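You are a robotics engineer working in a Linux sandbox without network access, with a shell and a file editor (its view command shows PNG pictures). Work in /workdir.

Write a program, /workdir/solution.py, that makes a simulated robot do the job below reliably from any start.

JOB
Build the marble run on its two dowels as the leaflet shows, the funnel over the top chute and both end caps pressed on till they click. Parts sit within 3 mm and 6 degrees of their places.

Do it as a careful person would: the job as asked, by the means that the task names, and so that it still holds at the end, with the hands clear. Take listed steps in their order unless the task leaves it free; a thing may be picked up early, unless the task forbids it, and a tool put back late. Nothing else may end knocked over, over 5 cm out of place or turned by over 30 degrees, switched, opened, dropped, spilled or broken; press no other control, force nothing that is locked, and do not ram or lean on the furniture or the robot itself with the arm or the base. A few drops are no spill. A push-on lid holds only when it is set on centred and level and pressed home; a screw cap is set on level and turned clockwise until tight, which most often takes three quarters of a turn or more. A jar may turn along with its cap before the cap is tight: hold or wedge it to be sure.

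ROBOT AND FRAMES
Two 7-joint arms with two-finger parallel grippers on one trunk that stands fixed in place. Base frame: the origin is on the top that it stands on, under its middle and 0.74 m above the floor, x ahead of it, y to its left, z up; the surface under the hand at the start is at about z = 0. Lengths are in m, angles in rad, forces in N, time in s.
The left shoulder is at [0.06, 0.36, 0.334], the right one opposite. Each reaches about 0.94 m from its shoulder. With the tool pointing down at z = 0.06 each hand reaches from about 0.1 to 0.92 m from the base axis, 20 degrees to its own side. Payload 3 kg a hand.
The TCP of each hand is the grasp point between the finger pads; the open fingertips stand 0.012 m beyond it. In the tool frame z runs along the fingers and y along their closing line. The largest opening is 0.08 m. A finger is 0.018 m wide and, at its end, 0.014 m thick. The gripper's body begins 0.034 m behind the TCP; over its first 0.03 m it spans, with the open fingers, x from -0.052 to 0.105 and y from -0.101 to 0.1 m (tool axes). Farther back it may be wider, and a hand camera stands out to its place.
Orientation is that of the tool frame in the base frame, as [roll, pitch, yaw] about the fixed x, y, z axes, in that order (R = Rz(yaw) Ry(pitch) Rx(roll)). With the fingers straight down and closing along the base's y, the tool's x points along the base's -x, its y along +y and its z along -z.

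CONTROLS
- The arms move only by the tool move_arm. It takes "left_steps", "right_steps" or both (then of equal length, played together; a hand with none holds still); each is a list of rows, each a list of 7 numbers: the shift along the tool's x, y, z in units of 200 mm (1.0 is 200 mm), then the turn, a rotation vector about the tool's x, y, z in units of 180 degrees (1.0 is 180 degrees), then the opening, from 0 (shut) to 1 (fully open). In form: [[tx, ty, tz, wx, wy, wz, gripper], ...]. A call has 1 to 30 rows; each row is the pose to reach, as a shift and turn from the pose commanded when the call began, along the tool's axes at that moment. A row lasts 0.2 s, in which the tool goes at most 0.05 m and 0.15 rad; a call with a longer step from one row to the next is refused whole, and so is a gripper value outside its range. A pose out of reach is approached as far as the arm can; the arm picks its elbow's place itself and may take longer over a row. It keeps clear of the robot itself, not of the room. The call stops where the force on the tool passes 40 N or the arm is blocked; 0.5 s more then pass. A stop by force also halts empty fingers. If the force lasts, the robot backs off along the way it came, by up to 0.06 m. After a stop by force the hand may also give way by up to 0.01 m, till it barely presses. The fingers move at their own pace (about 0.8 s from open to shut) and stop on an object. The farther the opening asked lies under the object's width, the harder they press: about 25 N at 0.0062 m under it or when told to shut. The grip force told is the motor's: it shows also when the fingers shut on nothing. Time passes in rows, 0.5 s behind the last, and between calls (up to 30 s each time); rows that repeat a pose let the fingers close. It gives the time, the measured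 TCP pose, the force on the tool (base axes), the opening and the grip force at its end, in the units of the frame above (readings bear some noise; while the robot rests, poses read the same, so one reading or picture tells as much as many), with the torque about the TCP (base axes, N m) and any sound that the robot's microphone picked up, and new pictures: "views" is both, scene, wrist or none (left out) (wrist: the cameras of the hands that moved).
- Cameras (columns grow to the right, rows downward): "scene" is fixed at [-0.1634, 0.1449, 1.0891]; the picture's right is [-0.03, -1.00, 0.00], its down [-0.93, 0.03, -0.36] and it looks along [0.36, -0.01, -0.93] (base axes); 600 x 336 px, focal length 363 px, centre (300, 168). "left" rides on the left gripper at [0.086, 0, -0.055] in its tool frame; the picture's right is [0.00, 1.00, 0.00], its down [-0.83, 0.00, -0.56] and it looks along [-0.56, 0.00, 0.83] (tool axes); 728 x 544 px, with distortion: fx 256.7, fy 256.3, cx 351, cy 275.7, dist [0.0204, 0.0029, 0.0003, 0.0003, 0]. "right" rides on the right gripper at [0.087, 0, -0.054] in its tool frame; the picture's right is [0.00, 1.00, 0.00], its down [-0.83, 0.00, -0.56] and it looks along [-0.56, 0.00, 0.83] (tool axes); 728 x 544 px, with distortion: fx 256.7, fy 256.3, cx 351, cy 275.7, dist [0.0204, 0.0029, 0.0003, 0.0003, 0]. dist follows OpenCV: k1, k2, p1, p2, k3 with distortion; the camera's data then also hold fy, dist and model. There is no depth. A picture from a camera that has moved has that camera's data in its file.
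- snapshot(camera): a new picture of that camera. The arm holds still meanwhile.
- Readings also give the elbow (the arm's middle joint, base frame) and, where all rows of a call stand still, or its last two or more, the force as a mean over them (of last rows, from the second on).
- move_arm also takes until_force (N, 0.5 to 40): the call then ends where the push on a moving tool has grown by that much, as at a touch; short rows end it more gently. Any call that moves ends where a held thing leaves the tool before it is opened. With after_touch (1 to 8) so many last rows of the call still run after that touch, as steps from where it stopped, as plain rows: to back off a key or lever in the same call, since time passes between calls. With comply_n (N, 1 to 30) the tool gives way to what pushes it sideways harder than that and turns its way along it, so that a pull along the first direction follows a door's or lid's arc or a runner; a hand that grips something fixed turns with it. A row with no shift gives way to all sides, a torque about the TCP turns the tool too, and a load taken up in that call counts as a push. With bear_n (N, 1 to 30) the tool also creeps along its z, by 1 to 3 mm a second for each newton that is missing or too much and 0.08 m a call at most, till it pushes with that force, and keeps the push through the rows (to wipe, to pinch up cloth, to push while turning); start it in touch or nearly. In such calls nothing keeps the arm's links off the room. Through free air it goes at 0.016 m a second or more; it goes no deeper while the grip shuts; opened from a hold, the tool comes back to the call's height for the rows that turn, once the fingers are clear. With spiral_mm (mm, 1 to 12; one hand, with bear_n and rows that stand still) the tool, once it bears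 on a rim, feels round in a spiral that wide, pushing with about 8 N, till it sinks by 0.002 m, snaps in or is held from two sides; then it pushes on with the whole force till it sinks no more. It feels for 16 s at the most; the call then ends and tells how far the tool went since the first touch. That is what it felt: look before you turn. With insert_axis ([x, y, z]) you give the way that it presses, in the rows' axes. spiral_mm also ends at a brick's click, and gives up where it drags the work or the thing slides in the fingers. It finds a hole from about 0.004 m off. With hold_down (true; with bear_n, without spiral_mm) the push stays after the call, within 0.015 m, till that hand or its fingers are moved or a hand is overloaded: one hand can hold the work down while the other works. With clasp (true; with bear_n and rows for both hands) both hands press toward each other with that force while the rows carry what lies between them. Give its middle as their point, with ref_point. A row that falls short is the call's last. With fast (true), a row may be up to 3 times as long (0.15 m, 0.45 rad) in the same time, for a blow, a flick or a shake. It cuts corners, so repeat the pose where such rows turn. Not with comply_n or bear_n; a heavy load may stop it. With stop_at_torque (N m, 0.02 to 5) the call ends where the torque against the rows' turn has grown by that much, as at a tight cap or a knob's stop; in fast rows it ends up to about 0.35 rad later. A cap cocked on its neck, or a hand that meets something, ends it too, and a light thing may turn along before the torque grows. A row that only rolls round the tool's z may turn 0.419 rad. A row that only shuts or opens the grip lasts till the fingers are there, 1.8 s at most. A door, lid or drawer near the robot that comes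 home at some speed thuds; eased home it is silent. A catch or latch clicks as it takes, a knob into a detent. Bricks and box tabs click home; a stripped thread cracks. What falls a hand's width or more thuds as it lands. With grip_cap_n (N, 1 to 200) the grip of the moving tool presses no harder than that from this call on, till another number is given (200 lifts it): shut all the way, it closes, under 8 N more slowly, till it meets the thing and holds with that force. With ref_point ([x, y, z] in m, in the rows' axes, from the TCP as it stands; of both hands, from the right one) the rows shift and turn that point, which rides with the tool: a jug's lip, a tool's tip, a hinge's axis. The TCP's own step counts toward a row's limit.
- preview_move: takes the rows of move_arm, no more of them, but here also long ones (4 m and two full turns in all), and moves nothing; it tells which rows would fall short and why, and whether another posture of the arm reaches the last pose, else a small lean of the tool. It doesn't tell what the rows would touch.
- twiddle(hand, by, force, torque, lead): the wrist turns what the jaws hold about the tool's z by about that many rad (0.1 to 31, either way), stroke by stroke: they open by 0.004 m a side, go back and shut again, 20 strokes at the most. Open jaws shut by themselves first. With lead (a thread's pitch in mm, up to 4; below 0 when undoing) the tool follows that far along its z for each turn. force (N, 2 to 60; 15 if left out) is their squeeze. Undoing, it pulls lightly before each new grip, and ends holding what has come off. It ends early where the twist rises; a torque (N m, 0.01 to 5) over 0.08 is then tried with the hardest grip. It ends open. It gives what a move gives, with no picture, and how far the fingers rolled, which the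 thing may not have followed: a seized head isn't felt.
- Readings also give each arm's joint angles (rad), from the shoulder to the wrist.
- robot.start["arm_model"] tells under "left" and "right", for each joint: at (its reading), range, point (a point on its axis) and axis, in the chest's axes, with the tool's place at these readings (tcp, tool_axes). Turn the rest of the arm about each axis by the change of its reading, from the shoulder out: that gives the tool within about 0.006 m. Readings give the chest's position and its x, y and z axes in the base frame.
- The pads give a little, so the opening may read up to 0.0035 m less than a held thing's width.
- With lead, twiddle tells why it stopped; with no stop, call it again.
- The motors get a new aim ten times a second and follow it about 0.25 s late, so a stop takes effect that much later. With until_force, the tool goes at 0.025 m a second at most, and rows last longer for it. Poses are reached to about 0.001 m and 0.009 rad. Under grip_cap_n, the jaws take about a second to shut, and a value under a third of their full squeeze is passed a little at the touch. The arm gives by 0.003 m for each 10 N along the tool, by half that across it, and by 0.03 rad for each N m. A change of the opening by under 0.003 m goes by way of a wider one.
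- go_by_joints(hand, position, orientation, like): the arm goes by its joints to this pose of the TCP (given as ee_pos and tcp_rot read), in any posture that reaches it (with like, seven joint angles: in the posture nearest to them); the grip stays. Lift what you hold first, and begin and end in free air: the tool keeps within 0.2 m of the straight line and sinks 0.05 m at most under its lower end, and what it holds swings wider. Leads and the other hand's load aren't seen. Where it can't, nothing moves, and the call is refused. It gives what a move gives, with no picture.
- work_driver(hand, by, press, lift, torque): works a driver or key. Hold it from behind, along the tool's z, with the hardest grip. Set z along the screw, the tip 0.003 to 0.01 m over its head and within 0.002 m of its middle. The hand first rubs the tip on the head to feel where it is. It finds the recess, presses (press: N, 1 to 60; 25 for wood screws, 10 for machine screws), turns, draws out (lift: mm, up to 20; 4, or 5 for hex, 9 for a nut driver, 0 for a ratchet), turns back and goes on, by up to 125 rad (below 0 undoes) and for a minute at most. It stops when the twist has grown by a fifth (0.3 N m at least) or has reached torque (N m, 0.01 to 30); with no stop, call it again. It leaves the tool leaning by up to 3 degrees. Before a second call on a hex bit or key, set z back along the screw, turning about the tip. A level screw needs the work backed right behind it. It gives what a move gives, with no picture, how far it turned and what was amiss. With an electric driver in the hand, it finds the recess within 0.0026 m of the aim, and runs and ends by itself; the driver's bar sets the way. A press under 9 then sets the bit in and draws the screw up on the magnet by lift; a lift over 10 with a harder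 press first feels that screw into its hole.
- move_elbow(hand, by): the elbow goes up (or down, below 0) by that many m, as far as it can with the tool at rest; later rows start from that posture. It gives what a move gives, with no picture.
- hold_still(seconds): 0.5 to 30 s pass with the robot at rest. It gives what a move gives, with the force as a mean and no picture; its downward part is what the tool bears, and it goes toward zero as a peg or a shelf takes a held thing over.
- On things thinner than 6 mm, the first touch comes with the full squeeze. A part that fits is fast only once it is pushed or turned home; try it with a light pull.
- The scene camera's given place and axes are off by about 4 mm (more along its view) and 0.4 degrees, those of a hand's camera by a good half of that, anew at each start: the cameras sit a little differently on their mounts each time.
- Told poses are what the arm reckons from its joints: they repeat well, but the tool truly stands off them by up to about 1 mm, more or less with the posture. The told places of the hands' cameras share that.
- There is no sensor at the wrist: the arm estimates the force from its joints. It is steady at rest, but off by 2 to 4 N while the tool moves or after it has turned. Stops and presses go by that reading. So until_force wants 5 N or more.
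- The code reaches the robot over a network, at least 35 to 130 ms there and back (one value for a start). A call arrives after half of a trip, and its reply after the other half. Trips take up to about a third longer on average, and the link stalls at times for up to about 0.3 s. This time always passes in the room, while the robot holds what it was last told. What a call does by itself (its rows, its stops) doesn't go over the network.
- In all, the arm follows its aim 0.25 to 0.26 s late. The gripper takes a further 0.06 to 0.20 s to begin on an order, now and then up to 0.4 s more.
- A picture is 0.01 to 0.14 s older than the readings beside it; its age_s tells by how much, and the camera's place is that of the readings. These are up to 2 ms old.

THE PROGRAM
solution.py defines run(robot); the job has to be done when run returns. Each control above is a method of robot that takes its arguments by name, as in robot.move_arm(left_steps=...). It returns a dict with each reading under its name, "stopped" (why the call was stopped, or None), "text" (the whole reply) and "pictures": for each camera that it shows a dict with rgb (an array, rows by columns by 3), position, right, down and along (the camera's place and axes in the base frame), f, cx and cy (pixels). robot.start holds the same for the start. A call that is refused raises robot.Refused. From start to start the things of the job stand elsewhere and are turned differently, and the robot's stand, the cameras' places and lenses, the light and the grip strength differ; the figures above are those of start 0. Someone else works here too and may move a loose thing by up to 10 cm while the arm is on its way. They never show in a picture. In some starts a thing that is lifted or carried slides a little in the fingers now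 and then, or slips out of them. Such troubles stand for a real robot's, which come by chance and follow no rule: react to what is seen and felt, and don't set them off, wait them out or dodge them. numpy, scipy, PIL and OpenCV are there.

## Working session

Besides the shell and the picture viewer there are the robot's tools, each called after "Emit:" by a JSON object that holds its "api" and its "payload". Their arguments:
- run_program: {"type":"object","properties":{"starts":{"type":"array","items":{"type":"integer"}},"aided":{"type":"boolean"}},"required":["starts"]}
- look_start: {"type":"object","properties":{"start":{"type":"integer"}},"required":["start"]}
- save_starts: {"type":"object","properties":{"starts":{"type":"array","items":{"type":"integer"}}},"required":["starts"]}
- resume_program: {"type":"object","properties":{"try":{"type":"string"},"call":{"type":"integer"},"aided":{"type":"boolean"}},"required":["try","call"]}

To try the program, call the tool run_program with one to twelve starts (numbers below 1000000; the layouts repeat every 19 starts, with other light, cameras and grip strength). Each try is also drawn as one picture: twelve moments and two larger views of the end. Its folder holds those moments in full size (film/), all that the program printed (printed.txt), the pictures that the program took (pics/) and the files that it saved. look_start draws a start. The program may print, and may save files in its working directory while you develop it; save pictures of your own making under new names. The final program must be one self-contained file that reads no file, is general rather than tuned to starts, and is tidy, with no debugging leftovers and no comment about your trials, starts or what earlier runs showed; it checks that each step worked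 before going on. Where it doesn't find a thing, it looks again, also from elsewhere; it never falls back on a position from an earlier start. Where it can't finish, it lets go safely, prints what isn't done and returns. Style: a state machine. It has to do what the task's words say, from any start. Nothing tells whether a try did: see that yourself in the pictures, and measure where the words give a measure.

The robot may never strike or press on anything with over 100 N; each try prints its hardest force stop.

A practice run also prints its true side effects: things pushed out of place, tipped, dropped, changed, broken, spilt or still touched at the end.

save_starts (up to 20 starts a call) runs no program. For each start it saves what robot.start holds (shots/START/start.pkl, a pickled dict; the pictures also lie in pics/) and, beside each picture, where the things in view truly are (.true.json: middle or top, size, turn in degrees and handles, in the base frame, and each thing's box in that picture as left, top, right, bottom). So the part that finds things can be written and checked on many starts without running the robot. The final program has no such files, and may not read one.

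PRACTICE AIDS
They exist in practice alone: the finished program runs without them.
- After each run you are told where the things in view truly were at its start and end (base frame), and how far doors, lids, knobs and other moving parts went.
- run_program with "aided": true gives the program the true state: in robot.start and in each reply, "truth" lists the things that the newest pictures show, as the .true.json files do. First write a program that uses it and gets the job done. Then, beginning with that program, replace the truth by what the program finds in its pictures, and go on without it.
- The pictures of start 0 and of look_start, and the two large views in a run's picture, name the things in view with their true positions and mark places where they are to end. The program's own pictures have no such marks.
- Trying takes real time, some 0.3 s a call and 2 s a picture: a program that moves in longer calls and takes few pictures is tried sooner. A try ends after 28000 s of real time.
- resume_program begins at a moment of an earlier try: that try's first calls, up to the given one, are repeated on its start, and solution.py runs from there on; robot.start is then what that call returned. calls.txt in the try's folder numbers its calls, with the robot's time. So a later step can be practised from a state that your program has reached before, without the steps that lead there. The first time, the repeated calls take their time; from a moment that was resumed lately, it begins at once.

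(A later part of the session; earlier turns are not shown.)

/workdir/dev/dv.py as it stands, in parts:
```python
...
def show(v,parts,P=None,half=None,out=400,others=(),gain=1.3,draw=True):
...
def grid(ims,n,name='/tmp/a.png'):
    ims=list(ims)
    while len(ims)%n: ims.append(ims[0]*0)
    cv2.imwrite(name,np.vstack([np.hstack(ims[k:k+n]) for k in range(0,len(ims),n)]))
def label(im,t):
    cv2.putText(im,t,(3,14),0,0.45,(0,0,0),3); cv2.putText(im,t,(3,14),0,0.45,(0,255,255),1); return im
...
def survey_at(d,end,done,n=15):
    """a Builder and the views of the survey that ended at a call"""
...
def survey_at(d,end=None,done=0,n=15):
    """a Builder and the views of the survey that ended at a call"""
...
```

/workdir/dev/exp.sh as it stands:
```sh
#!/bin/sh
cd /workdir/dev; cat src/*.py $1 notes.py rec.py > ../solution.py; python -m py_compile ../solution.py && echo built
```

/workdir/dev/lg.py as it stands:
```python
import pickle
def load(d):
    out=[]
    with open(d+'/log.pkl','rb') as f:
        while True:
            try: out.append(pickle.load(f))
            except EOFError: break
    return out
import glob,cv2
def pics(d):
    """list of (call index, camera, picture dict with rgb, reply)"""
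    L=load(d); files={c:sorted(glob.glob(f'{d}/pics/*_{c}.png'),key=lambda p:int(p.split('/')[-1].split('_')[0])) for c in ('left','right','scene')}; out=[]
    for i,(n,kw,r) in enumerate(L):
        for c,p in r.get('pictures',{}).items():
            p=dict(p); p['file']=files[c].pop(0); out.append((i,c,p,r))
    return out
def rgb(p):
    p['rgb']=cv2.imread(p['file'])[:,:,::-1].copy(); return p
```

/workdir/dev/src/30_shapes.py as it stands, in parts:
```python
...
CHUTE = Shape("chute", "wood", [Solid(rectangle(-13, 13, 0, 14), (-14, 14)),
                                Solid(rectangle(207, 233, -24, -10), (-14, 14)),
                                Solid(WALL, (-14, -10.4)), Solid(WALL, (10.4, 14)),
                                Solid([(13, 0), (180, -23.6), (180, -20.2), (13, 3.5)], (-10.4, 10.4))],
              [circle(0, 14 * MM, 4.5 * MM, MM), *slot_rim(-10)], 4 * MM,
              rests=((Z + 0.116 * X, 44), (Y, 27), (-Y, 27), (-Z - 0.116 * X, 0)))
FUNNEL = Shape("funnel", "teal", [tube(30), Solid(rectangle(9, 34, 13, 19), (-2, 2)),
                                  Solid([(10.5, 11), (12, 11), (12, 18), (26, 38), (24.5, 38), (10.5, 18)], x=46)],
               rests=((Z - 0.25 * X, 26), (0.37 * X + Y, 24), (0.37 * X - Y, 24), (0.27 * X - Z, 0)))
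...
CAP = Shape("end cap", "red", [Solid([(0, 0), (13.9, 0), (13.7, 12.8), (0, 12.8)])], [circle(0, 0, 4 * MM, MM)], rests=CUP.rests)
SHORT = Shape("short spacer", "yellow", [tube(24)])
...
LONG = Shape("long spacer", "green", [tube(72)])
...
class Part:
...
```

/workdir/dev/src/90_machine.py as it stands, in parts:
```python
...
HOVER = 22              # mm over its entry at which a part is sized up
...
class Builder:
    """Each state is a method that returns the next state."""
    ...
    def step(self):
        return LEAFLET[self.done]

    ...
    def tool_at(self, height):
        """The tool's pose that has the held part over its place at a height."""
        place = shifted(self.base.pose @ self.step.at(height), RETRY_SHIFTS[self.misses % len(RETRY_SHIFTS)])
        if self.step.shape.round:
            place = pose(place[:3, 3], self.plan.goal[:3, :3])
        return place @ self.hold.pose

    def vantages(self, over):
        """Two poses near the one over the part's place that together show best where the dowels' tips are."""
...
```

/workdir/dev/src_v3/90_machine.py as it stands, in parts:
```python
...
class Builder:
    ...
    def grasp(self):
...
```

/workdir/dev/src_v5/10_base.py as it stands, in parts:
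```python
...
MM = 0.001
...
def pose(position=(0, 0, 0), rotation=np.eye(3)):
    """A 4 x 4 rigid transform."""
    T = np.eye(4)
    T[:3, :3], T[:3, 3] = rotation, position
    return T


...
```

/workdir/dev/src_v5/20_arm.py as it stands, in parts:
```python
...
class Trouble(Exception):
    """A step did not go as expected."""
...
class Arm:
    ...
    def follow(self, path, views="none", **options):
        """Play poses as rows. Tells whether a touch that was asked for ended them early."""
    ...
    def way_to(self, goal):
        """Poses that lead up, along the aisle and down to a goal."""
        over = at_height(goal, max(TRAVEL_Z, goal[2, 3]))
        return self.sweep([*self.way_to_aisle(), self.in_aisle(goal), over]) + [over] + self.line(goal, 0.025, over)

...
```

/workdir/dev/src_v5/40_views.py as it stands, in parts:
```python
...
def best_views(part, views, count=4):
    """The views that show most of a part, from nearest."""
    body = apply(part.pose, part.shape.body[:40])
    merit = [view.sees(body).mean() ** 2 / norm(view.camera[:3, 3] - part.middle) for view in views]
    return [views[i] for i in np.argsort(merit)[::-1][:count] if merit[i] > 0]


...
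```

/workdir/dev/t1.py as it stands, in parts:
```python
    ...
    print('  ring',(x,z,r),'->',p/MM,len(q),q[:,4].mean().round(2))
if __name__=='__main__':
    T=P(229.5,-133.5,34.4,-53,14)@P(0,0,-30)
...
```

```bash
cd /workdir/dev; cat exp_drop.py
```

```text
def run(robot):
    b = Builder(robot); rnd = np.random.default_rng(int(abs(robot.start['pictures']['scene']['position'][0]) * 1e6))
    k = rnd.choice([0, 0, 3, 4, 6]); state = b.begin
    while state and not (b.done >= k and state == b.choose):
        try: state = state()
        except (Trouble, robot.Refused) as trouble:
            print("Trouble:", trouble.args[0]); b.setbacks += 1
            state = b.give_up if b.setbacks > 3 else (*trouble.args[1:], b.recover)[0]
    if not state: return
    b.take_stock = lambda views: note("SURVEY END", k)
    n = 0
    for number in rnd.permutation(range(k, 13))[:8]:
        plan = cheapest(b.direct(p, number, b.loose) for p in b.loose if p.shape is LEAFLET[number].shape)
        if not plan: continue
        b.plan, b.final = plan, True
        try:
            b.approach(); b.take(); b.done = number
            path = b.arm.way_to(b.vantages(b.tool_at(b.step.entries[0] + HOVER))[0]); b.done = k
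            cut = rnd.integers(2, len(path)); arm = b.arm
            if cut > 6: arm.follow(path[:cut - 6])
            rows = arm.rows(path[max(cut - 6, 0):cut])[arm.side + '_steps']; arm.opening = plan.grasp.opening
            rows += arm.rows(path[cut:cut + 3])[arm.side + '_steps']
            arm.reply = robot.move_arm(**{arm.side + '_steps': rows}, views='none'); arm.aim = arm.pose
            note("DROP", plan.part.shape.name, arm.aim[:3, 3] / MM)
        except (Trouble, robot.Refused) as trouble:
            print("Trouble:", trouble.args[0]); b.done = k
        b.hold = None; b.loose.remove(plan.part); n += 1
        with suppress(Trouble):
            b.arm.grip(0.05); b.recover()
            if n % 4 == 0: b.survey()
    if n % 4: b.survey()
```

```bash
cd /workdir/dev; cat > exp_drop2.py <<'E'


_old_carry = Builder.carry
def _carry(b):
    if not hasattr(b, 'rnd'):
        b.rnd = np.random.default_rng(int(abs(b.robot.start['pictures']['scene']['position'][0]) * 1e6))
        b.drops = set(b.rnd.permutation(13)[:3].tolist())
    if b.done not in b.drops: return _old_carry(b)
    b.drops.remove(b.done); arm = b.arm; b.offered = True
    path = arm.way_to(b.vantages(b.tool_at(b.step.entries[0] + HOVER))[0])
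    cut = b.rnd.integers(2, len(path))
    if cut > 6: arm.follow(path[:cut - 6])
    rows = arm.rows(path[max(cut - 6, 0):cut])[arm.side + '_steps']; arm.opening = b.plan.grasp.opening
    rows += arm.rows(path[cut:cut + 3] + [path[min(cut + 2, len(path) - 1)]] * 3)[arm.side + '_steps']
    arm.reply = b.robot.move_arm(**{arm.side + '_steps': rows}, views='none')
    arm.aim = arm.pose if arm.reply['stopped'] or 'out of reach' in arm.reply['text'] else path[min(cut + 2, len(path) - 1)]
    arm.opening = 0
    raise Trouble(f"DROP {b.done} {b.plan.part.shape.name} {arm.aim[:3, 3] / MM}")
Builder.carry = _carry
E
./exp.sh exp_drop2.py
```

```text
built
```

Emit:
{"api": "run_program", "payload": {"starts": [79,84,85,86,87,93,95,99,100,101,107,109], "aided": true}}

```text
start 79: the program ran to its end; ended at 2631 s after 738 calls; force stops 0; side effects: none; picture: runs/024_start79/film.png
truly, at the start (base frame, m): catch cup middle [0.256, 0.334, 0.009], turned -60.0 degrees; short spacer middle [0.193, 0.288, 0.012], turned -27.0 degrees; medium spacer middle [0.461, 0.219, 0.024], turned -3.0 degrees; marble chute middle [0.182, 0.674, 0.016], turned -161.0 degrees; short spacer middle [0.201, 0.328, 0.012], turned 92.0 degrees; long spacer middle [0.468, 0.385, 0.036], turned 159.0 degrees; marble chute middle [0.251, 0.571, 0.034], turned -179.0 degrees; short spacer middle [0.387, 0.034, 0.012], turned -70.0 degrees; long spacer middle [0.599, 0.092, 0.036], turned 172.0 degrees; marble chute middle [0.252, 0.523, 0.034], turned -179.0 degrees; marble funnel middle [0.283, 0.096, 0.023], turned 69.0 degrees; red end cap middle [0.212, 0.405, 0.007], turned -146.0 degrees; red end cap middle [0.2, 0.241, 0.007], turned 86.0 degrees;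 chute rest middle [0.251, 0.571, 0.022], turned -89.0 degrees; long rail middle [0.365, -0.009, 0.027], turned 0.0 degrees; marble run base middle [0.365, 0.345, 0.123], turned -90.0 degrees
truly, at the end (base frame, m): catch cup middle [0.365, 0.263, 0.023], turned 3.0 degrees; medium spacer middle [0.365, 0.455, 0.042], turned 37.0 degrees; marble chute middle [0.365, 0.345, 0.064], turned -90.0 degrees; short spacer middle [0.365, 0.456, 0.092], turned 23.0 degrees; long spacer middle [0.365, 0.235, 0.092], turned 135.0 degrees; marble chute middle [0.365, 0.345, 0.126], turned 90.0 degrees; short spacer middle [0.388, 0.034, 0.012], turned -69.0 degrees; long spacer middle [0.467, 0.402, 0.009], turned 106.0 degrees; marble chute middle [0.252, 0.523, 0.034], turned -179.0 degrees; marble funnel middle [0.283, 0.096, 0.023], turned 69.0 degrees; red end cap middle [0.134, 0.154, 0.007], turned 167.0 degrees; red end cap middle [0.2, 0.241, 0.007], turned 86.0 degrees

start 84: the program ran to its end; ended at 2027 s after 567 calls; force stops 0; side effects: none; picture: runs/024_start84/film.png
truly, at the start (base frame, m): catch cup middle [0.177, 0.131, 0.009], turned -32.0 degrees; short spacer middle [0.485, -0.088, 0.012], turned 13.0 degrees; medium spacer middle [0.148, -0.212, 0.024], turned -123.0 degrees; marble chute middle [0.338, 0.4, 0.013], turned 8.0 degrees; short spacer middle [0.205, -0.052, 0.012], turned -103.0 degrees; long spacer middle [0.49, -0.016, 0.036], turned 157.0 degrees; marble chute middle [0.346, 0.271, 0.034], turned 179.0 degrees; short spacer middle [0.246, 0.104, 0.012], turned -100.0 degrees; long spacer middle [0.534, -0.242, 0.036], turned -4.0 degrees; marble chute middle [0.345, 0.223, 0.034], turned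 179.0 degrees; marble funnel middle [0.136, -0.072, 0.014], turned -74.0 degrees; red end cap middle [0.463, 0.127, 0.007], turned -6.0 degrees; red end cap middle [0.16, 0.076, 0.007], turned 177.0 degrees; marble run leaflet middle [0.629, 0.045, 0.133], turned -90.0 degrees; marble run base middle [0.365, 0.045, 0.123], turned -90.0 degrees; chute rest middle [0.346, 0.271, 0.022], turned -91.0 degrees
truly, at the end (base frame, m): catch cup middle [0.365, -0.037, 0.023], turned 91.0 degrees; short spacer middle [0.365, 0.154, 0.092], turned 37.0 degrees; medium spacer middle [0.364, 0.155, 0.042], turned -98.0 degrees; marble chute middle [0.365, 0.046, 0.126], turned 90.0 degrees; short spacer middle [0.365, -0.066, 0.03], turned -87.0 degrees; long spacer middle [0.365, -0.065, 0.092], turned 143.0 degrees; marble chute middle [0.365, 0.045, 0.064], turned -90.0 degrees; short spacer middle [0.365, -0.065, 0.154], turned -126.0 degrees; long spacer middle [0.365, 0.155, 0.154], turned 41.0 degrees; marble chute middle [0.442, 0.178, 0.025], turned 127.0 degrees; marble funnel middle [0.136, -0.072, 0.014], turned -74.0 degrees; red end cap middle [0.463, 0.127, 0.007], turned -6.0 degrees; red end cap middle [0.16, 0.076, 0.007], turned 177.0 degrees

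start 85: the program ran to its end; ended at 2042 s after 601 calls; force stops 0; side effects: none; picture: runs/024_start85/film.png
truly, at the start (base frame, m): catch cup middle [0.174, 0.211, 0.009], turned 110.0 degrees; short spacer middle [0.227, -0.012, 0.012], turned 146.0 degrees; medium spacer middle [0.236, -0.215, 0.024], turned 132.0 degrees; marble chute middle [0.307, 0.433, 0.013], turned 173.0 degrees; short spacer middle [0.44, 0.01, 0.012], turned 119.0 degrees; long spacer middle [0.431, 0.072, 0.036], turned 166.0 degrees; marble chute middle [0.3, 0.324, 0.034], turned 176.0 degrees; short spacer middle [0.108, -0.084, 0.012], turned 168.0 degrees; long spacer middle [0.334, -0.213, 0.036], turned 28.0 degrees; marble chute middle [0.297, 0.276, 0.034], turned 176.0 degrees; marble funnel middle [0.228, -0.131, 0.023], turned -168.0 degrees; red end cap middle [0.171, 0.058, 0.007], turned 137.0 degrees; red end cap middle [0.158, 0.131, 0.007], turned -22.0 degrees; marble run leaflet middle [0.579, 0.095, 0.133], turned -90.0 degrees; chute rest middle [0.3, 0.324, 0.022], turned -94.0 degrees; marble run base middle [0.315, 0.095, 0.123], turned -90.0 degrees
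truly, at the end (base frame, m): catch cup middle [0.313, 0.013, 0.023], turned -13.0 degrees; short spacer middle [0.313, -0.015, 0.03], turned 157.0 degrees; medium spacer middle [0.314, 0.205, 0.042], turned -174.0 degrees; marble chute middle [0.401, 0.199, 0.021], turned -59.0 degrees; long spacer middle [0.315, 0.204, 0.154], turned 173.0 degrees; marble chute middle [0.314, 0.095, 0.064], turned -90.0 degrees; short spacer middle [0.314, -0.016, 0.154], turned -163.0 degrees; long spacer middle [0.314, -0.015, 0.092], turned 37.0 degrees; marble chute middle [0.314, 0.094, 0.126], turned 90.0 degrees; marble funnel middle [0.228, -0.131, 0.023], turned -168.0 degrees; red end cap middle [0.162, 0.054, 0.007], turned 148.0 degrees; red end cap middle [0.158, 0.131, 0.007], turned -22.0 degrees

start 86: the program ran to its end; ended at 2286 s after 743 calls; force stops 0; side effects: none; picture: runs/024_start86/film.png
truly, at the start (base frame, m): catch cup middle [0.488, -0.074, 0.009], turned 156.0 degrees; short spacer middle [0.228, 0.019, 0.012], turned 83.0 degrees; medium spacer middle [0.147, -0.087, 0.024], turned 22.0 degrees; marble chute middle [0.378, 0.402, 0.013], turned 163.0 degrees; short spacer middle [0.426, -0.26, 0.012], turned 95.0 degrees; long spacer middle [0.48, -0.001, 0.036], turned 70.0 degrees; marble chute middle [0.368, 0.278, 0.034], turned -177.0 degrees; short spacer middle [0.292, -0.126, 0.016], turned -78.0 degrees; long spacer middle [0.265, -0.034, 0.036], turned 47.0 degrees; marble chute middle [0.371, 0.23, 0.034], turned -177.0 degrees; marble funnel middle [0.154, -0.207, 0.014], turned 125.0 degrees; red end cap middle [0.166, 0.137, 0.007], turned -16.0 degrees; red end cap middle [0.119, 0.04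, 0.007], turned 133.0 degrees; marble run leaflet middle [0.629, 0.045, 0.133], turned -90.0 degrees; chute rest middle [0.368, 0.278, 0.022], turned -87.0 degrees; marble run base middle [0.365, 0.045, 0.123], turned -90.0 degrees
truly, at the end (base frame, m): catch cup middle [0.365, -0.037, 0.023], turned 4.0 degrees; medium spacer middle [0.365, 0.155, 0.042], turned 72.0 degrees; marble chute middle [0.365, 0.045, 0.126], turned 90.0 degrees; short spacer middle [0.365, -0.065, 0.154], turned 96.0 degrees; long spacer middle [0.366, -0.065, 0.092], turned 54.0 degrees; marble chute middle [0.366, 0.045, 0.064], turned -90.0 degrees; short spacer middle [0.365, -0.065, 0.03], turned -42.0 degrees; long spacer middle [0.365, 0.155, 0.154], turned 77.0 degrees; marble chute middle [0.366, 0.045, 0.188], turned -90.0 degrees; marble funnel middle [0.366, 0.124, 0.222], turned -89.0 degrees; red end cap middle [0.365, 0.155, 0.243], turned -76.0 degrees; red end cap middle [0.361, -0.174, 0.017], turned -67.0 degrees

start 87: the program ran to its end; ended at 2621 s after 790 calls; force stops 0; side effects: none; picture: runs/024_start87/film.png
truly, at the start (base frame, m): catch cup middle [0.479, 0.39, 0.009], turned -32.0 degrees; short spacer middle [0.254, 0.295, 0.012], turned 32.0 degrees; medium spacer middle [0.473, 0.149, 0.024], turned -165.0 degrees; marble chute middle [0.286, 0.662, 0.034], turned 164.0 degrees; short spacer middle [0.245, 0.409, 0.012], turned -138.0 degrees; long spacer middle [0.22, 0.19, 0.036], turned -48.0 degrees; marble chute middle [0.273, 0.616, 0.034], turned 164.0 degrees; short spacer middle [0.461, 0.271, 0.012], turned 110.0 degrees; long spacer middle [0.195, 0.291, 0.036], turned -90.0 degrees; marble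 chute middle [0.244, 0.578, 0.034], turned 165.0 degrees; marble funnel middle [0.183, 0.064, 0.023], turned 28.0 degrees; red end cap middle [0.478, 0.451, 0.007], turned -48.0 degrees; red end cap middle [0.48, 0.195, 0.007], turned 98.0 degrees; long rail middle [0.365, -0.009, 0.027], turned 0.0 degrees; long rail middle [0.365, -0.043, 0.027], turned 0.0 degrees; end rail middle [0.365, -0.077, 0.02], turned 0.0 degrees
truly, at the end (base frame, m): catch cup middle [0.412, 0.256, 0.023], turned 23.0 degrees; short spacer middle [0.418, 0.229, 0.03], turned 36.0 degrees; medium spacer middle [0.366, 0.443, 0.042], turned -116.0 degrees; marble chute middle [0.429, 0.355, 0.053], turned -54.0 degrees; short spacer middle [0.506, 0.212, 0.009], turned 80.0 degrees; long spacer middle [0.477, 0.258, 0.009], turned 14.0 degrees; marble chute middle [0.28, 0.339, 0.026], turned 12.0 degrees; short spacer middle [0.461, 0.157, 0.009], turned 128.0 degrees; long spacer middle [0.364, 0.511, 0.009], turned 77.0 degrees; marble chute middle [0.414, 0.397, 0.032], turned 166.0 degrees; marble funnel middle [0.183, 0.064, 0.023], turned 28.0 degrees; red end cap middle [0.483, 0.446, 0.007], turned -55.0 degrees; red end cap middle [0.487, 0.186, 0.007], turned 90.0 degrees

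start 93: the program ran to its end; ended at 2179 s after 640 calls; force stops 0; side effects: none; picture: runs/024_start93/film.png
truly, at the start (base frame, m): catch cup middle [0.489, 0.106, 0.009], turned -9.0 degrees; short spacer middle [0.458, -0.076, 0.012], turned -157.0 degrees; medium spacer middle [0.46, 0.057, 0.024], turned -177.0 degrees; marble chute middle [0.326, 0.364, 0.034], turned -176.0 degrees; short spacer middle [0.195, -0.226, 0.016], turned -21.0 degrees; long spacer middle [0.507, -0.246, 0.036], turned 8.0 degrees; marble chute middle [0.329, 0.316, 0.034], turned -176.0 degrees; short spacer middle [0.289, -0.221, 0.016], turned 30.0 degrees; long spacer middle [0.267, 0.132, 0.036], turned 115.0 degrees; marble chute middle [0.333, 0.268, 0.034], turned -176.0 degrees; marble funnel middle [0.219, -0.031, 0.014], turned -80.0 degrees; red end cap middle [0.468, 0.001, 0.007], turned -46.0 degrees; red end cap middle [0.275, -0.111, 0.007], turned 1.0 degrees; marble run leaflet middle [0.626, 0.045, 0.133], turned -90.0 degrees; marble run base middle [0.365, 0.045, 0.123], turned -90.0 degrees; spacer rack middle [0.322, -0.203, 0.015], turned -86.0 degrees
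truly, at the end (base frame, m): catch cup middle [0.364, -0.037, 0.023], turned 125.0 degrees; short spacer middle [0.364, 0.155, 0.092], turned -127.0 degrees; medium spacer middle [0.364, 0.155, 0.042], turned -162.0 degrees; marble chute middle [0.365, 0.045, 0.126], turned 90.0 degrees; short spacer middle [0.365, -0.065, 0.154], turned 2.0 degrees; long spacer middle [0.364, 0.156, 0.154], turned -91.0 degrees; marble chute middle [0.364, 0.045, 0.064], turned -90.0 degrees; short spacer middle [0.364, -0.065, 0.03], turned 42.0 degrees; long spacer middle [0.365, -0.064, 0.092], turned 95.0 degrees; marble chute middle [0.365, 0.045, 0.188], turned -90.0 degrees; marble funnel middle [0.38, 0.232, 0.017], turned -107.0 degrees; red end cap middle [0.468, 0.001, 0.007], turned -46.0 degrees; red end cap middle [0.275, -0.111, 0.007], turned 1.0 degrees

start 95: the program ran to its end; ended at 2045 s after 605 calls; force stops 0; side effects: none; picture: runs/024_start95/film.png
truly, at the start (base frame, m): catch cup middle [0.094, -0.013, 0.009], turned 116.0 degrees; short spacer middle [0.266, -0.015, 0.012], turned -46.0 degrees; medium spacer middle [0.196, 0.07, 0.024], turned 163.0 degrees; marble chute middle [0.412, 0.471, 0.013], turned -12.0 degrees; short spacer middle [0.502, -0.029, 0.012], turned 148.0 degrees; long spacer middle [0.598, -0.151, 0.036], turned -106.0 degrees; marble chute middle [0.369, 0.335, 0.034], turned -173.0 degrees; short spacer middle [0.224, 0.147, 0.012], turned 57.0 degrees; long spacer middle [0.587, -0.21, 0.036], turned -59.0 degrees; marble chute middle [0.375, 0.287, 0.034], turned -173.0 degrees; marble funnel middle [0.246, -0.156, 0.018], turned -53.0 degrees; red end cap middle [0.477, 0.12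, 0.007], turned 174.0 degrees; red end cap middle [0.467, 0.05, 0.007], turned 144.0 degrees; marble run leaflet middle [0.629, 0.095, 0.133], turned -90.0 degrees; chute rest middle [0.369, 0.335, 0.022], turned -83.0 degrees; marble run base middle [0.365, 0.095, 0.123], turned -90.0 degrees
truly, at the end (base frame, m): catch cup middle [0.365, 0.014, 0.023], turned -70.0 degrees; short spacer middle [0.365, -0.014, 0.154], turned -36.0 degrees; medium spacer middle [0.365, 0.206, 0.042], turned 154.0 degrees; marble chute middle [0.365, 0.096, 0.064], turned -90.0 degrees; long spacer middle [0.364, 0.206, 0.154], turned -57.0 degrees; marble chute middle [0.365, 0.095, 0.126], turned 90.0 degrees; short spacer middle [0.364, -0.014, 0.03], turned 35.0 degrees; long spacer middle [0.365, -0.014, 0.092], turned -29.0 degrees; marble chute middle [0.364, 0.095, 0.188], turned -90.0 degrees; marble funnel middle [0.363, 0.099, 0.206], turned -107.0 degrees; red end cap middle [0.477, 0.12, 0.007], turned 174.0 degrees; red end cap middle [0.467, 0.05, 0.007], turned 144.0 degrees

start 99: the program ran to its end; ended at 1332 s after 473 calls; force stops 0; side effects: none; picture: runs/024_start99/film.png
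truly, at the start (base frame, m): catch cup middle [0.266, 0.018, 0.009], turned -37.0 degrees; short spacer middle [0.307, -0.22, 0.016], turned -79.0 degrees; medium spacer middle [0.196, -0.242, 0.024], turned -110.0 degrees; marble chute middle [0.361, 0.343, 0.034], turned -168.0 degrees; short spacer middle [0.143, -0.223, 0.012], turned 177.0 degrees; long spacer middle [0.488, -0.083, 0.036], turned -155.0 degrees; marble chute middle [0.371, 0.296, 0.034], turned -168.0 degrees; short spacer middle [0.47, -0.027, 0.012], turned -138.0 degrees; long spacer middle [0.287, -0.137, 0.04], turned -176.0 degrees; marble chute middle [0.185, 0.194, 0.013], turned 85.0 degrees; marble funnel middle [0.2, -0.131, 0.014], turned -56.0 degrees; red end cap middle [0.25, 0.148, 0.007], turned 153.0 degrees; red end cap middle [0.152, -0.04, 0.007], turned -68.0 degrees; marble run leaflet middle [0.629, 0.045, 0.133], turned -90.0 degrees; marble run base middle [0.365, 0.045, 0.123], turned -90.0 degrees; spacer rack middle [0.365, -0.185, 0.015], turned -90.0 degrees
truly, at the end (base frame, m): catch cup middle [0.365, -0.037, 0.023], turned -110.0 degrees; short spacer middle [0.365, 0.155, 0.092], turned -46.0 degrees; medium spacer middle [0.365, 0.155, 0.042], turned -57.0 degrees; marble chute middle [0.365, 0.045, 0.064], turned -90.0 degrees; short spacer middle [0.365, -0.065, 0.154], turned -158.0 degrees; long spacer middle [0.365, -0.065, 0.092], turned -164.0 degrees; marble chute middle [0.365, 0.044, 0.188], turned -90.0 degrees; short spacer middle [0.364, -0.065, 0.03], turned -143.0 degrees; long spacer middle [0.365, 0.155, 0.154], turned -108.0 degrees; marble chute middle [0.365, 0.045, 0.126], turned 90.0 degrees; marble funnel middle [0.365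, 0.124, 0.222], turned -90.0 degrees; red end cap middle [0.365, -0.065, 0.191], turned 113.0 degrees; red end cap middle [0.365, 0.155, 0.245], turned -108.0 degrees

start 100: the program ran to its end; ended at 2278 s after 664 calls; force stops 0; side effects: none; picture: runs/024_start100/film.png
truly, at the start (base frame, m): catch cup middle [0.173, -0.153, 0.009], turned 109.0 degrees; medium spacer middle [0.271, -0.102, 0.024], turned 92.0 degrees; marble chute middle [0.397, 0.377, 0.013], turned -180.0 degrees; short spacer middle [0.567, -0.247, 0.012], turned 20.0 degrees; long spacer middle [0.445, -0.148, 0.036], turned 18.0 degrees; marble chute middle [0.365, 0.235, 0.034], turned -180.0 degrees; short spacer middle [0.478, -0.304, 0.012], turned 81.0 degrees; long spacer middle [0.488, -0.072, 0.036], turned -86.0 degrees; marble chute middle [0.365, 0.187, 0.034], turned -180.0 degrees; marble funnel middle [0.265, -0.223, 0.023], turned -96.0 degrees; red end cap middle [0.258, 0.032, 0.007], turned -73.0 degrees; red end cap middle [0.187, -0.025, 0.007], turned 167.0 degrees; marble run leaflet middle [0.621, 0.007, 0.133], turned -90.0 degrees; chute rest middle [0.365, 0.235, 0.022], turned -90.0 degrees; marble run base middle [0.365, -0.005, 0.123], turned -90.0 degrees; spacer rack middle [0.365, -0.235, 0.015], turned -90.0 degrees
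truly, at the end (base frame, m): catch cup middle [0.366, -0.087, 0.023], turned -123.0 degrees; short spacer middle [0.366, -0.114, 0.03], turned 100.0 degrees; medium spacer middle [0.364, 0.105, 0.042], turned 117.0 degrees; marble chute middle [0.365, -0.005, 0.126], turned 90.0 degrees; short spacer middle [0.366, -0.115, 0.154], turned 45.0 degrees; long spacer middle [0.365, 0.106, 0.154], turned 43.0 degrees; marble chute middle [0.365, -0.004, 0.064], turned -90.0 degrees; short spacer middle [0.364, 0.106, 0.092], turned 120.0 degrees; long spacer middle [0.365, -0.115, 0.092], turned -101.0 degrees; marble chute middle [0.365, -0.004, 0.188], turned -90.0 degrees; marble funnel middle [0.228, -0.095, 0.02], turned 123.0 degrees; red end cap middle [0.258, 0.032, 0.007], turned -73.0 degrees; red end cap middle [0.187, -0.025, 0.007], turned 167.0 degrees

start 101: the program ran to its end; ended at 2095 s after 618 calls; force stops 0; side effects: none; picture: runs/024_start101/film.png
truly, at the start (base frame, m): catch cup middle [0.262, 0.01, 0.009], turned 92.0 degrees; short spacer middle [0.23, -0.217, 0.016], turned 129.0 degrees; medium spacer middle [0.396, -0.265, 0.024], turned -103.0 degrees; marble chute middle [0.276, 0.426, 0.015], turned -8.0 degrees; short spacer middle [0.483, -0.068, 0.012], turned 134.0 degrees; long spacer middle [0.31, -0.195, 0.04], turned 76.0 degrees; marble chute middle [0.31, 0.325, 0.034], turned -174.0 degrees; short spacer middle [0.472, 0.007, 0.012], turned -163.0 degrees; long spacer middle [0.296, -0.128, 0.04], turned 175.0 degrees; marble chute middle [0.315, 0.278, 0.034], turned -174.0 degrees; marble funnel middle [0.232, -0.101, 0.016], turned 97.0 degrees; red end cap middle [0.479, 0.092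, 0.007], turned 82.0 degrees; red end cap middle [0.197, 0.04, 0.007], turned 122.0 degrees; marble run leaflet middle [0.619, 0.052, 0.133], turned -90.0 degrees; marble run base middle [0.365, 0.045, 0.123], turned -90.0 degrees; chute rest middle [0.31, 0.325, 0.022], turned -84.0 degrees
truly, at the end (base frame, m): catch cup middle [0.365, -0.037, 0.023], turned 56.0 degrees; short spacer middle [0.365, -0.065, 0.154], turned 153.0 degrees; medium spacer middle [0.365, 0.155, 0.042], turned 35.0 degrees; marble chute middle [0.365, 0.046, 0.188], turned -90.0 degrees; long spacer middle [0.365, 0.155, 0.154], turned 107.0 degrees; marble chute middle [0.365, 0.045, 0.064], turned -90.0 degrees; short spacer middle [0.365, -0.066, 0.03], turned 167.0 degrees; long spacer middle [0.365, -0.065, 0.092], turned -168.0 degrees; marble chute middle [0.365, 0.045, 0.126], turned 90.0 degrees; marble funnel middle [0.231, -0.118, 0.021], turned -161.0 degrees; red end cap middle [0.215, 0.105, 0.007], turned 102.0 degrees; red end cap middle [0.197, 0.04, 0.007], turned 122.0 degrees

start 107: the program ran to its end; ended at 2418 s after 724 calls; force stops 0; side effects: none; picture: runs/024_start107/film.png
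truly, at the start (base frame, m): catch cup middle [0.123, 0.021, 0.009], turned 95.0 degrees; short spacer middle [0.177, -0.035, 0.012], turned 120.0 degrees; medium spacer middle [0.488, -0.012, 0.024], turned -8.0 degrees; marble chute middle [0.366, 0.331, 0.034], turned -177.0 degrees; short spacer middle [0.239, -0.025, 0.012], turned 57.0 degrees; long spacer middle [0.269, -0.243, 0.04], turned 44.0 degrees; marble chute middle [0.368, 0.283, 0.034], turned -177.0 degrees; short spacer middle [0.243, 0.018, 0.012], turned -155.0 degrees; long spacer middle [0.113, -0.135, 0.036], turned 162.0 degrees; marble chute middle [0.371, 0.235, 0.034], turned -177.0 degrees; marble funnel middle [0.453, -0.164, 0.021], turned 8.0 degrees; red end cap middle [0.252, 0.116, 0.007], turned 34.0 degrees; red end cap middle [0.24, -0.095, 0.007], turned 98.0 degrees; marble run leaflet middle [0.624, 0.058, 0.133], turned -89.0 degrees; chute rest middle [0.368, 0.283, 0.022], turned -87.0 degrees; marble run base middle [0.365, 0.045, 0.123], turned -90.0 degrees
truly, at the end (base frame, m): catch cup middle [0.366, -0.038, 0.023], turned 120.0 degrees; short spacer middle [0.366, -0.065, 0.154], turned 134.0 degrees; medium spacer middle [0.365, 0.154, 0.042], turned 4.0 degrees; marble chute middle [0.366, 0.044, 0.126], turned 90.0 degrees; short spacer middle [0.365, -0.066, 0.03], turned 64.0 degrees; long spacer middle [0.365, -0.066, 0.092], turned 52.0 degrees; marble chute middle [0.365, 0.044, 0.064], turned -90.0 degrees; long spacer middle [0.365, 0.155, 0.154], turned 8.0 degrees; marble chute middle [0.365, 0.045, 0.188], turned -90.0 degrees; marble funnel middle [0.365, 0.124, 0.222], turned -90.0 degrees; red end cap middle [0.365, 0.192, 0.014], turned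 13.0 degrees; red end cap middle [0.365, 0.155, 0.245], turned 128.0 degrees

start 109: the program ran to its end; ended at 2473 s after 699 calls; force stops 0; side effects: none; picture: runs/024_start109/film.png
truly, at the start (base frame, m): catch cup middle [0.18, 0.108, 0.009], turned 71.0 degrees; short spacer middle [0.193, -0.105, 0.012], turned 66.0 degrees; medium spacer middle [0.45, -0.024, 0.024], turned -80.0 degrees; marble chute middle [0.335, 0.296, 0.034], turned 168.0 degrees; short spacer middle [0.129, -0.123, 0.012], turned 135.0 degrees; long spacer middle [0.583, -0.296, 0.036], turned -29.0 degrees; marble chute middle [0.326, 0.249, 0.034], turned 168.0 degrees; short spacer middle [0.47, -0.076, 0.012], turned 74.0 degrees; long spacer middle [0.481, -0.159, 0.036], turned -143.0 degrees; marble chute middle [0.316, 0.202, 0.034], turned 168.0 degrees; marble funnel middle [0.286, -0.241, 0.023], turned -50.0 degrees; red end cap middle [0.132, 0.031, 0.007], turned 169.0 degrees; red end cap middle [0.257, -0.043, 0.007], turned 150.0 degrees; marble run leaflet middle [0.629, -0.005, 0.133], turned -90.0 degrees; marble run base middle [0.365, -0.005, 0.123], turned -90.0 degrees; chute rest middle [0.326, 0.249, 0.022], turned -102.0 degrees
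truly, at the end (base frame, m): catch cup middle [0.36, -0.087, 0.023], turned 104.0 degrees; short spacer middle [0.36, -0.114, 0.03], turned 81.0 degrees; medium spacer middle [0.365, 0.106, 0.042], turned -78.0 degrees; marble chute middle [0.335, 0.296, 0.034], turned 168.0 degrees; short spacer middle [0.365, 0.106, 0.092], turned 178.0 degrees; long spacer middle [0.365, 0.105, 0.154], turned 13.0 degrees; marble chute middle [0.362, -0.004, 0.064], turned -91.0 degrees; short spacer middle [0.47, 0.082, 0.009], turned 6.0 degrees; long spacer middle [0.36, -0.114, 0.092], turned -147.0 degrees; marble chute middle [0.362, -0.004, 0.126], turned 89.0 degrees; marble funnel middle [0.286, -0.241, 0.023], turned -50.0 degrees; red end cap middle [0.132, 0.031, 0.007], turned 169.0 degrees; red end cap middle [0.257, -0.043, 0.007], turned 150.0 degrees
```

```bash
cd /workdir/dev; for d in ../runs/024*; do echo "== $(basename $d)"; grep -E "^Trouble|Error" $d/printed.txt | sed 's/^Trouble: //' | cut -c1-90 | uniq -c; done
```

```text
== 024_start100
      1 DROP 2 short spacer [ 275.2 -142.7  229.1]
      1 DROP 8 short spacer [ 513.5 -248.1  340. ]
      2 no way to take the short spacer
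      1 DROP 10 funnel [364.4  44.6 308.5]
      9 no way to take the funnel
== 024_start101
      1 the fingers missed the cup
      1 DROP 5 long spacer [ 328.1 -127.9  340. ]
      1 DROP 10 funnel [361.7  29.3 340. ]
      9 no way to take the funnel
== 024_start107
      1 the fingers missed the cup
      1 DROP 7 long spacer [ 289.1 -134.8  340. ]
      1 DROP 8 short spacer [176.7 -34.6 229.5]
      1 DROP 11 end cap [364.6 215.  340. ]
      3 no way to take the end cap
      1 the end cap is not where it was seen
      6 no way to take the end cap
== 024_start109
      1 stopped in row 27 (left hand): the held thing left the tool; the commanded pose is now the
      3 the cup did not go on
      1 the fingers missed the short spacer
      1 DROP 2 short spacer [430.1 -84.7 340. ]
      1 DROP 3 chute [360. 213. 340.]
      1 DROP 7 long spacer [ 582.6 -295.7  304. ]
     10 no way to take the short spacer
== 024_start79
      1 the right arm can't get at the end cap that way
      4 the hand met something on its way to the chute
      1 DROP 3 chute [419.8 337.9 340. ]
      1 DROP 4 short spacer [387.2  33.3 266.2]
      1 DROP 7 long spacer [365.2 395.8 344. ]
      7 no way to take the long spacer
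      1 the fingers missed the long spacer
      1 no way to take the long spacer
== 024_start84
      1 DROP 2 short spacer [360.  104.1 340. ]
      1 DROP 6 chute [360.  207.5 340. ]
     10 no way to take the chute
== 024_start85
      1 DROP 5 long spacer [374.9 -75.4 340. ]
      1 DROP 6 chute [227.8 113.9 340. ]
      1 DROP 9 chute [361.7 197.7 340. ]
      9 no way to take the chute
== 024_start86
      1 DROP 8 short spacer [ 425.7 -259.1  340. ]
      1 DROP 11 end cap [243.8 137.  340. ]
      1 DROP 12 end cap [363.8 -83.  340. ]
      2 the end cap is not where it was seen
      2 no end cap is to be seen
      4 the end cap is not where it was seen
      1 no way to take the end cap
== 024_start87
      1 the fingers missed the cup
      1 DROP 3 chute [397.1 415.6 340. ]
      1 DROP 5 long spacer [325.  189.3 340. ]
      1 the chute is not to be seen at its place
      1 the chute can't go to its place as it is held
      8 the base is not to be seen
== 024_start93
      1 the fingers missed the cup
      1 DROP 5 long spacer [392.  -73.7 340. ]
      1 stopped in row 8 (left hand): the held thing left the tool; the commanded pose is now the 
      1 DROP 10 funnel [365.  274.8 309.4]
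      9 no way to take the funnel
== 024_start95
      1 DROP 0 cup [363.4  15.5  60.8]
      1 DROP 6 chute [360.  120.3 340. ]
      1 DROP 10 funnel [364.3 145.2 309.7]
      9 no way to take the funnel
== 024_start99
      1 DROP 2 short spacer [470.5 -26.3 266.4]
      1 DROP 5 long spacer [ 364.7 -124.9  292. ]
      1 DROP 11 end cap [151.4 -40.7 265.9]
```

```bash
cd /workdir/dev; cat > t36.py <<'E'
from dv import *
import re,sys
CASES={100:FUNNEL,101:FUNNEL,93:FUNNEL,95:FUNNEL,107:CAP,86:CAP,109:SHORT,79:LONG,84:CHUTE,85:CHUTE}
AT={100:(228,-95,20),101:(231,-118,21),93:(380,232,17),95:(363,99,206),107:(365,192,14),86:(361,-174,17),109:(470,82,9),79:(467,402,9),84:(442,178,25),85:(401,199,21)}
if __name__=='__main__':
  ims=[]
  for s,shape in CASES.items():
    d=f'024_start{s}'; txt=open(f'../runs/{d}/printed.txt').read(); c=int(re.findall(r'\[(\d+)\] found base',txt)[-1]); P=np.array(AT[s])*MM
    print(s,c,[l[l.index('found')+6:][:110] for l in txt.split('\n') if l.startswith(f'[{c}] found {shape.name}')])
    b,vs=survey_at(d,c); v=best_views(Part(CAP,pose(P)),vs,1)[0]
    ims.append(label(show(v,[],P,0.16 if shape is CHUTE else 0.1,350,draw=False,gain=1.1),str(s)))
  grid(ims,4)
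E
python t36.py
```

```text
100 661 ['funnel [227.4 -96.1  19.1] [ 89.8 -18.6 123.3] sc 0.47 <err [-0.6 -1.1 -0.9] y123 t90>']
101 615 ['funnel [ 230.9 -118.    20.8] [ -80.1  -16.5 -161. ] sc 0.57 <err [-0.1 -0.  -0.2] y-161 t81>']
93 637 ['funnel [380.5 231.7  16.6] [ -62.2   11.9 -106.7] sc 0.51 <err [ 0.5 -0.3 -0.4] y-107 t63>']
95 602 ['funnel [362.7  99.5 207.3] [ -46.1   10.2 -106.7] sc 0.58 <err [-0.3  0.5  1.3] y-107 t47>']
107 721 ['end cap [365.4 192.8  16.3] [ -5.9  34.9 -90.1] sc 0.27 <err [0.4 0.8 2.3] y13 t86>']
86 740 ['end cap [ 567.1 -474.5   54.4] [-173.5   77.4   48.4] sc 0.20 <err [ 206.1 -300.5   37.4] y-67 t180>']
109 696 ['short spacer [470.1  82.4   9.6] [-0.3 89.9 95. ] sc 0.52 <err [0.1 0.4 0.6] y6 t90>']
79 735 ['long spacer [ 301.5 -454.7   14. ] [ 98.2  88.2 -81.5] sc 0.37 <err [ -63.5 -689.7  -78. ] y135 t0>']
84 564 ['chute [441.6 177.   26.7] [-82.3   1.2 127. ] sc 0.65 <err [-0.4 -1.   1.7] y127 t87>']
85 598 ['chute [400.7 198.8  21.3] [-38.7  -3.6 -59.2] sc 0.58 <err [-0.3 -0.2  0.3] y-59 t39>']
```

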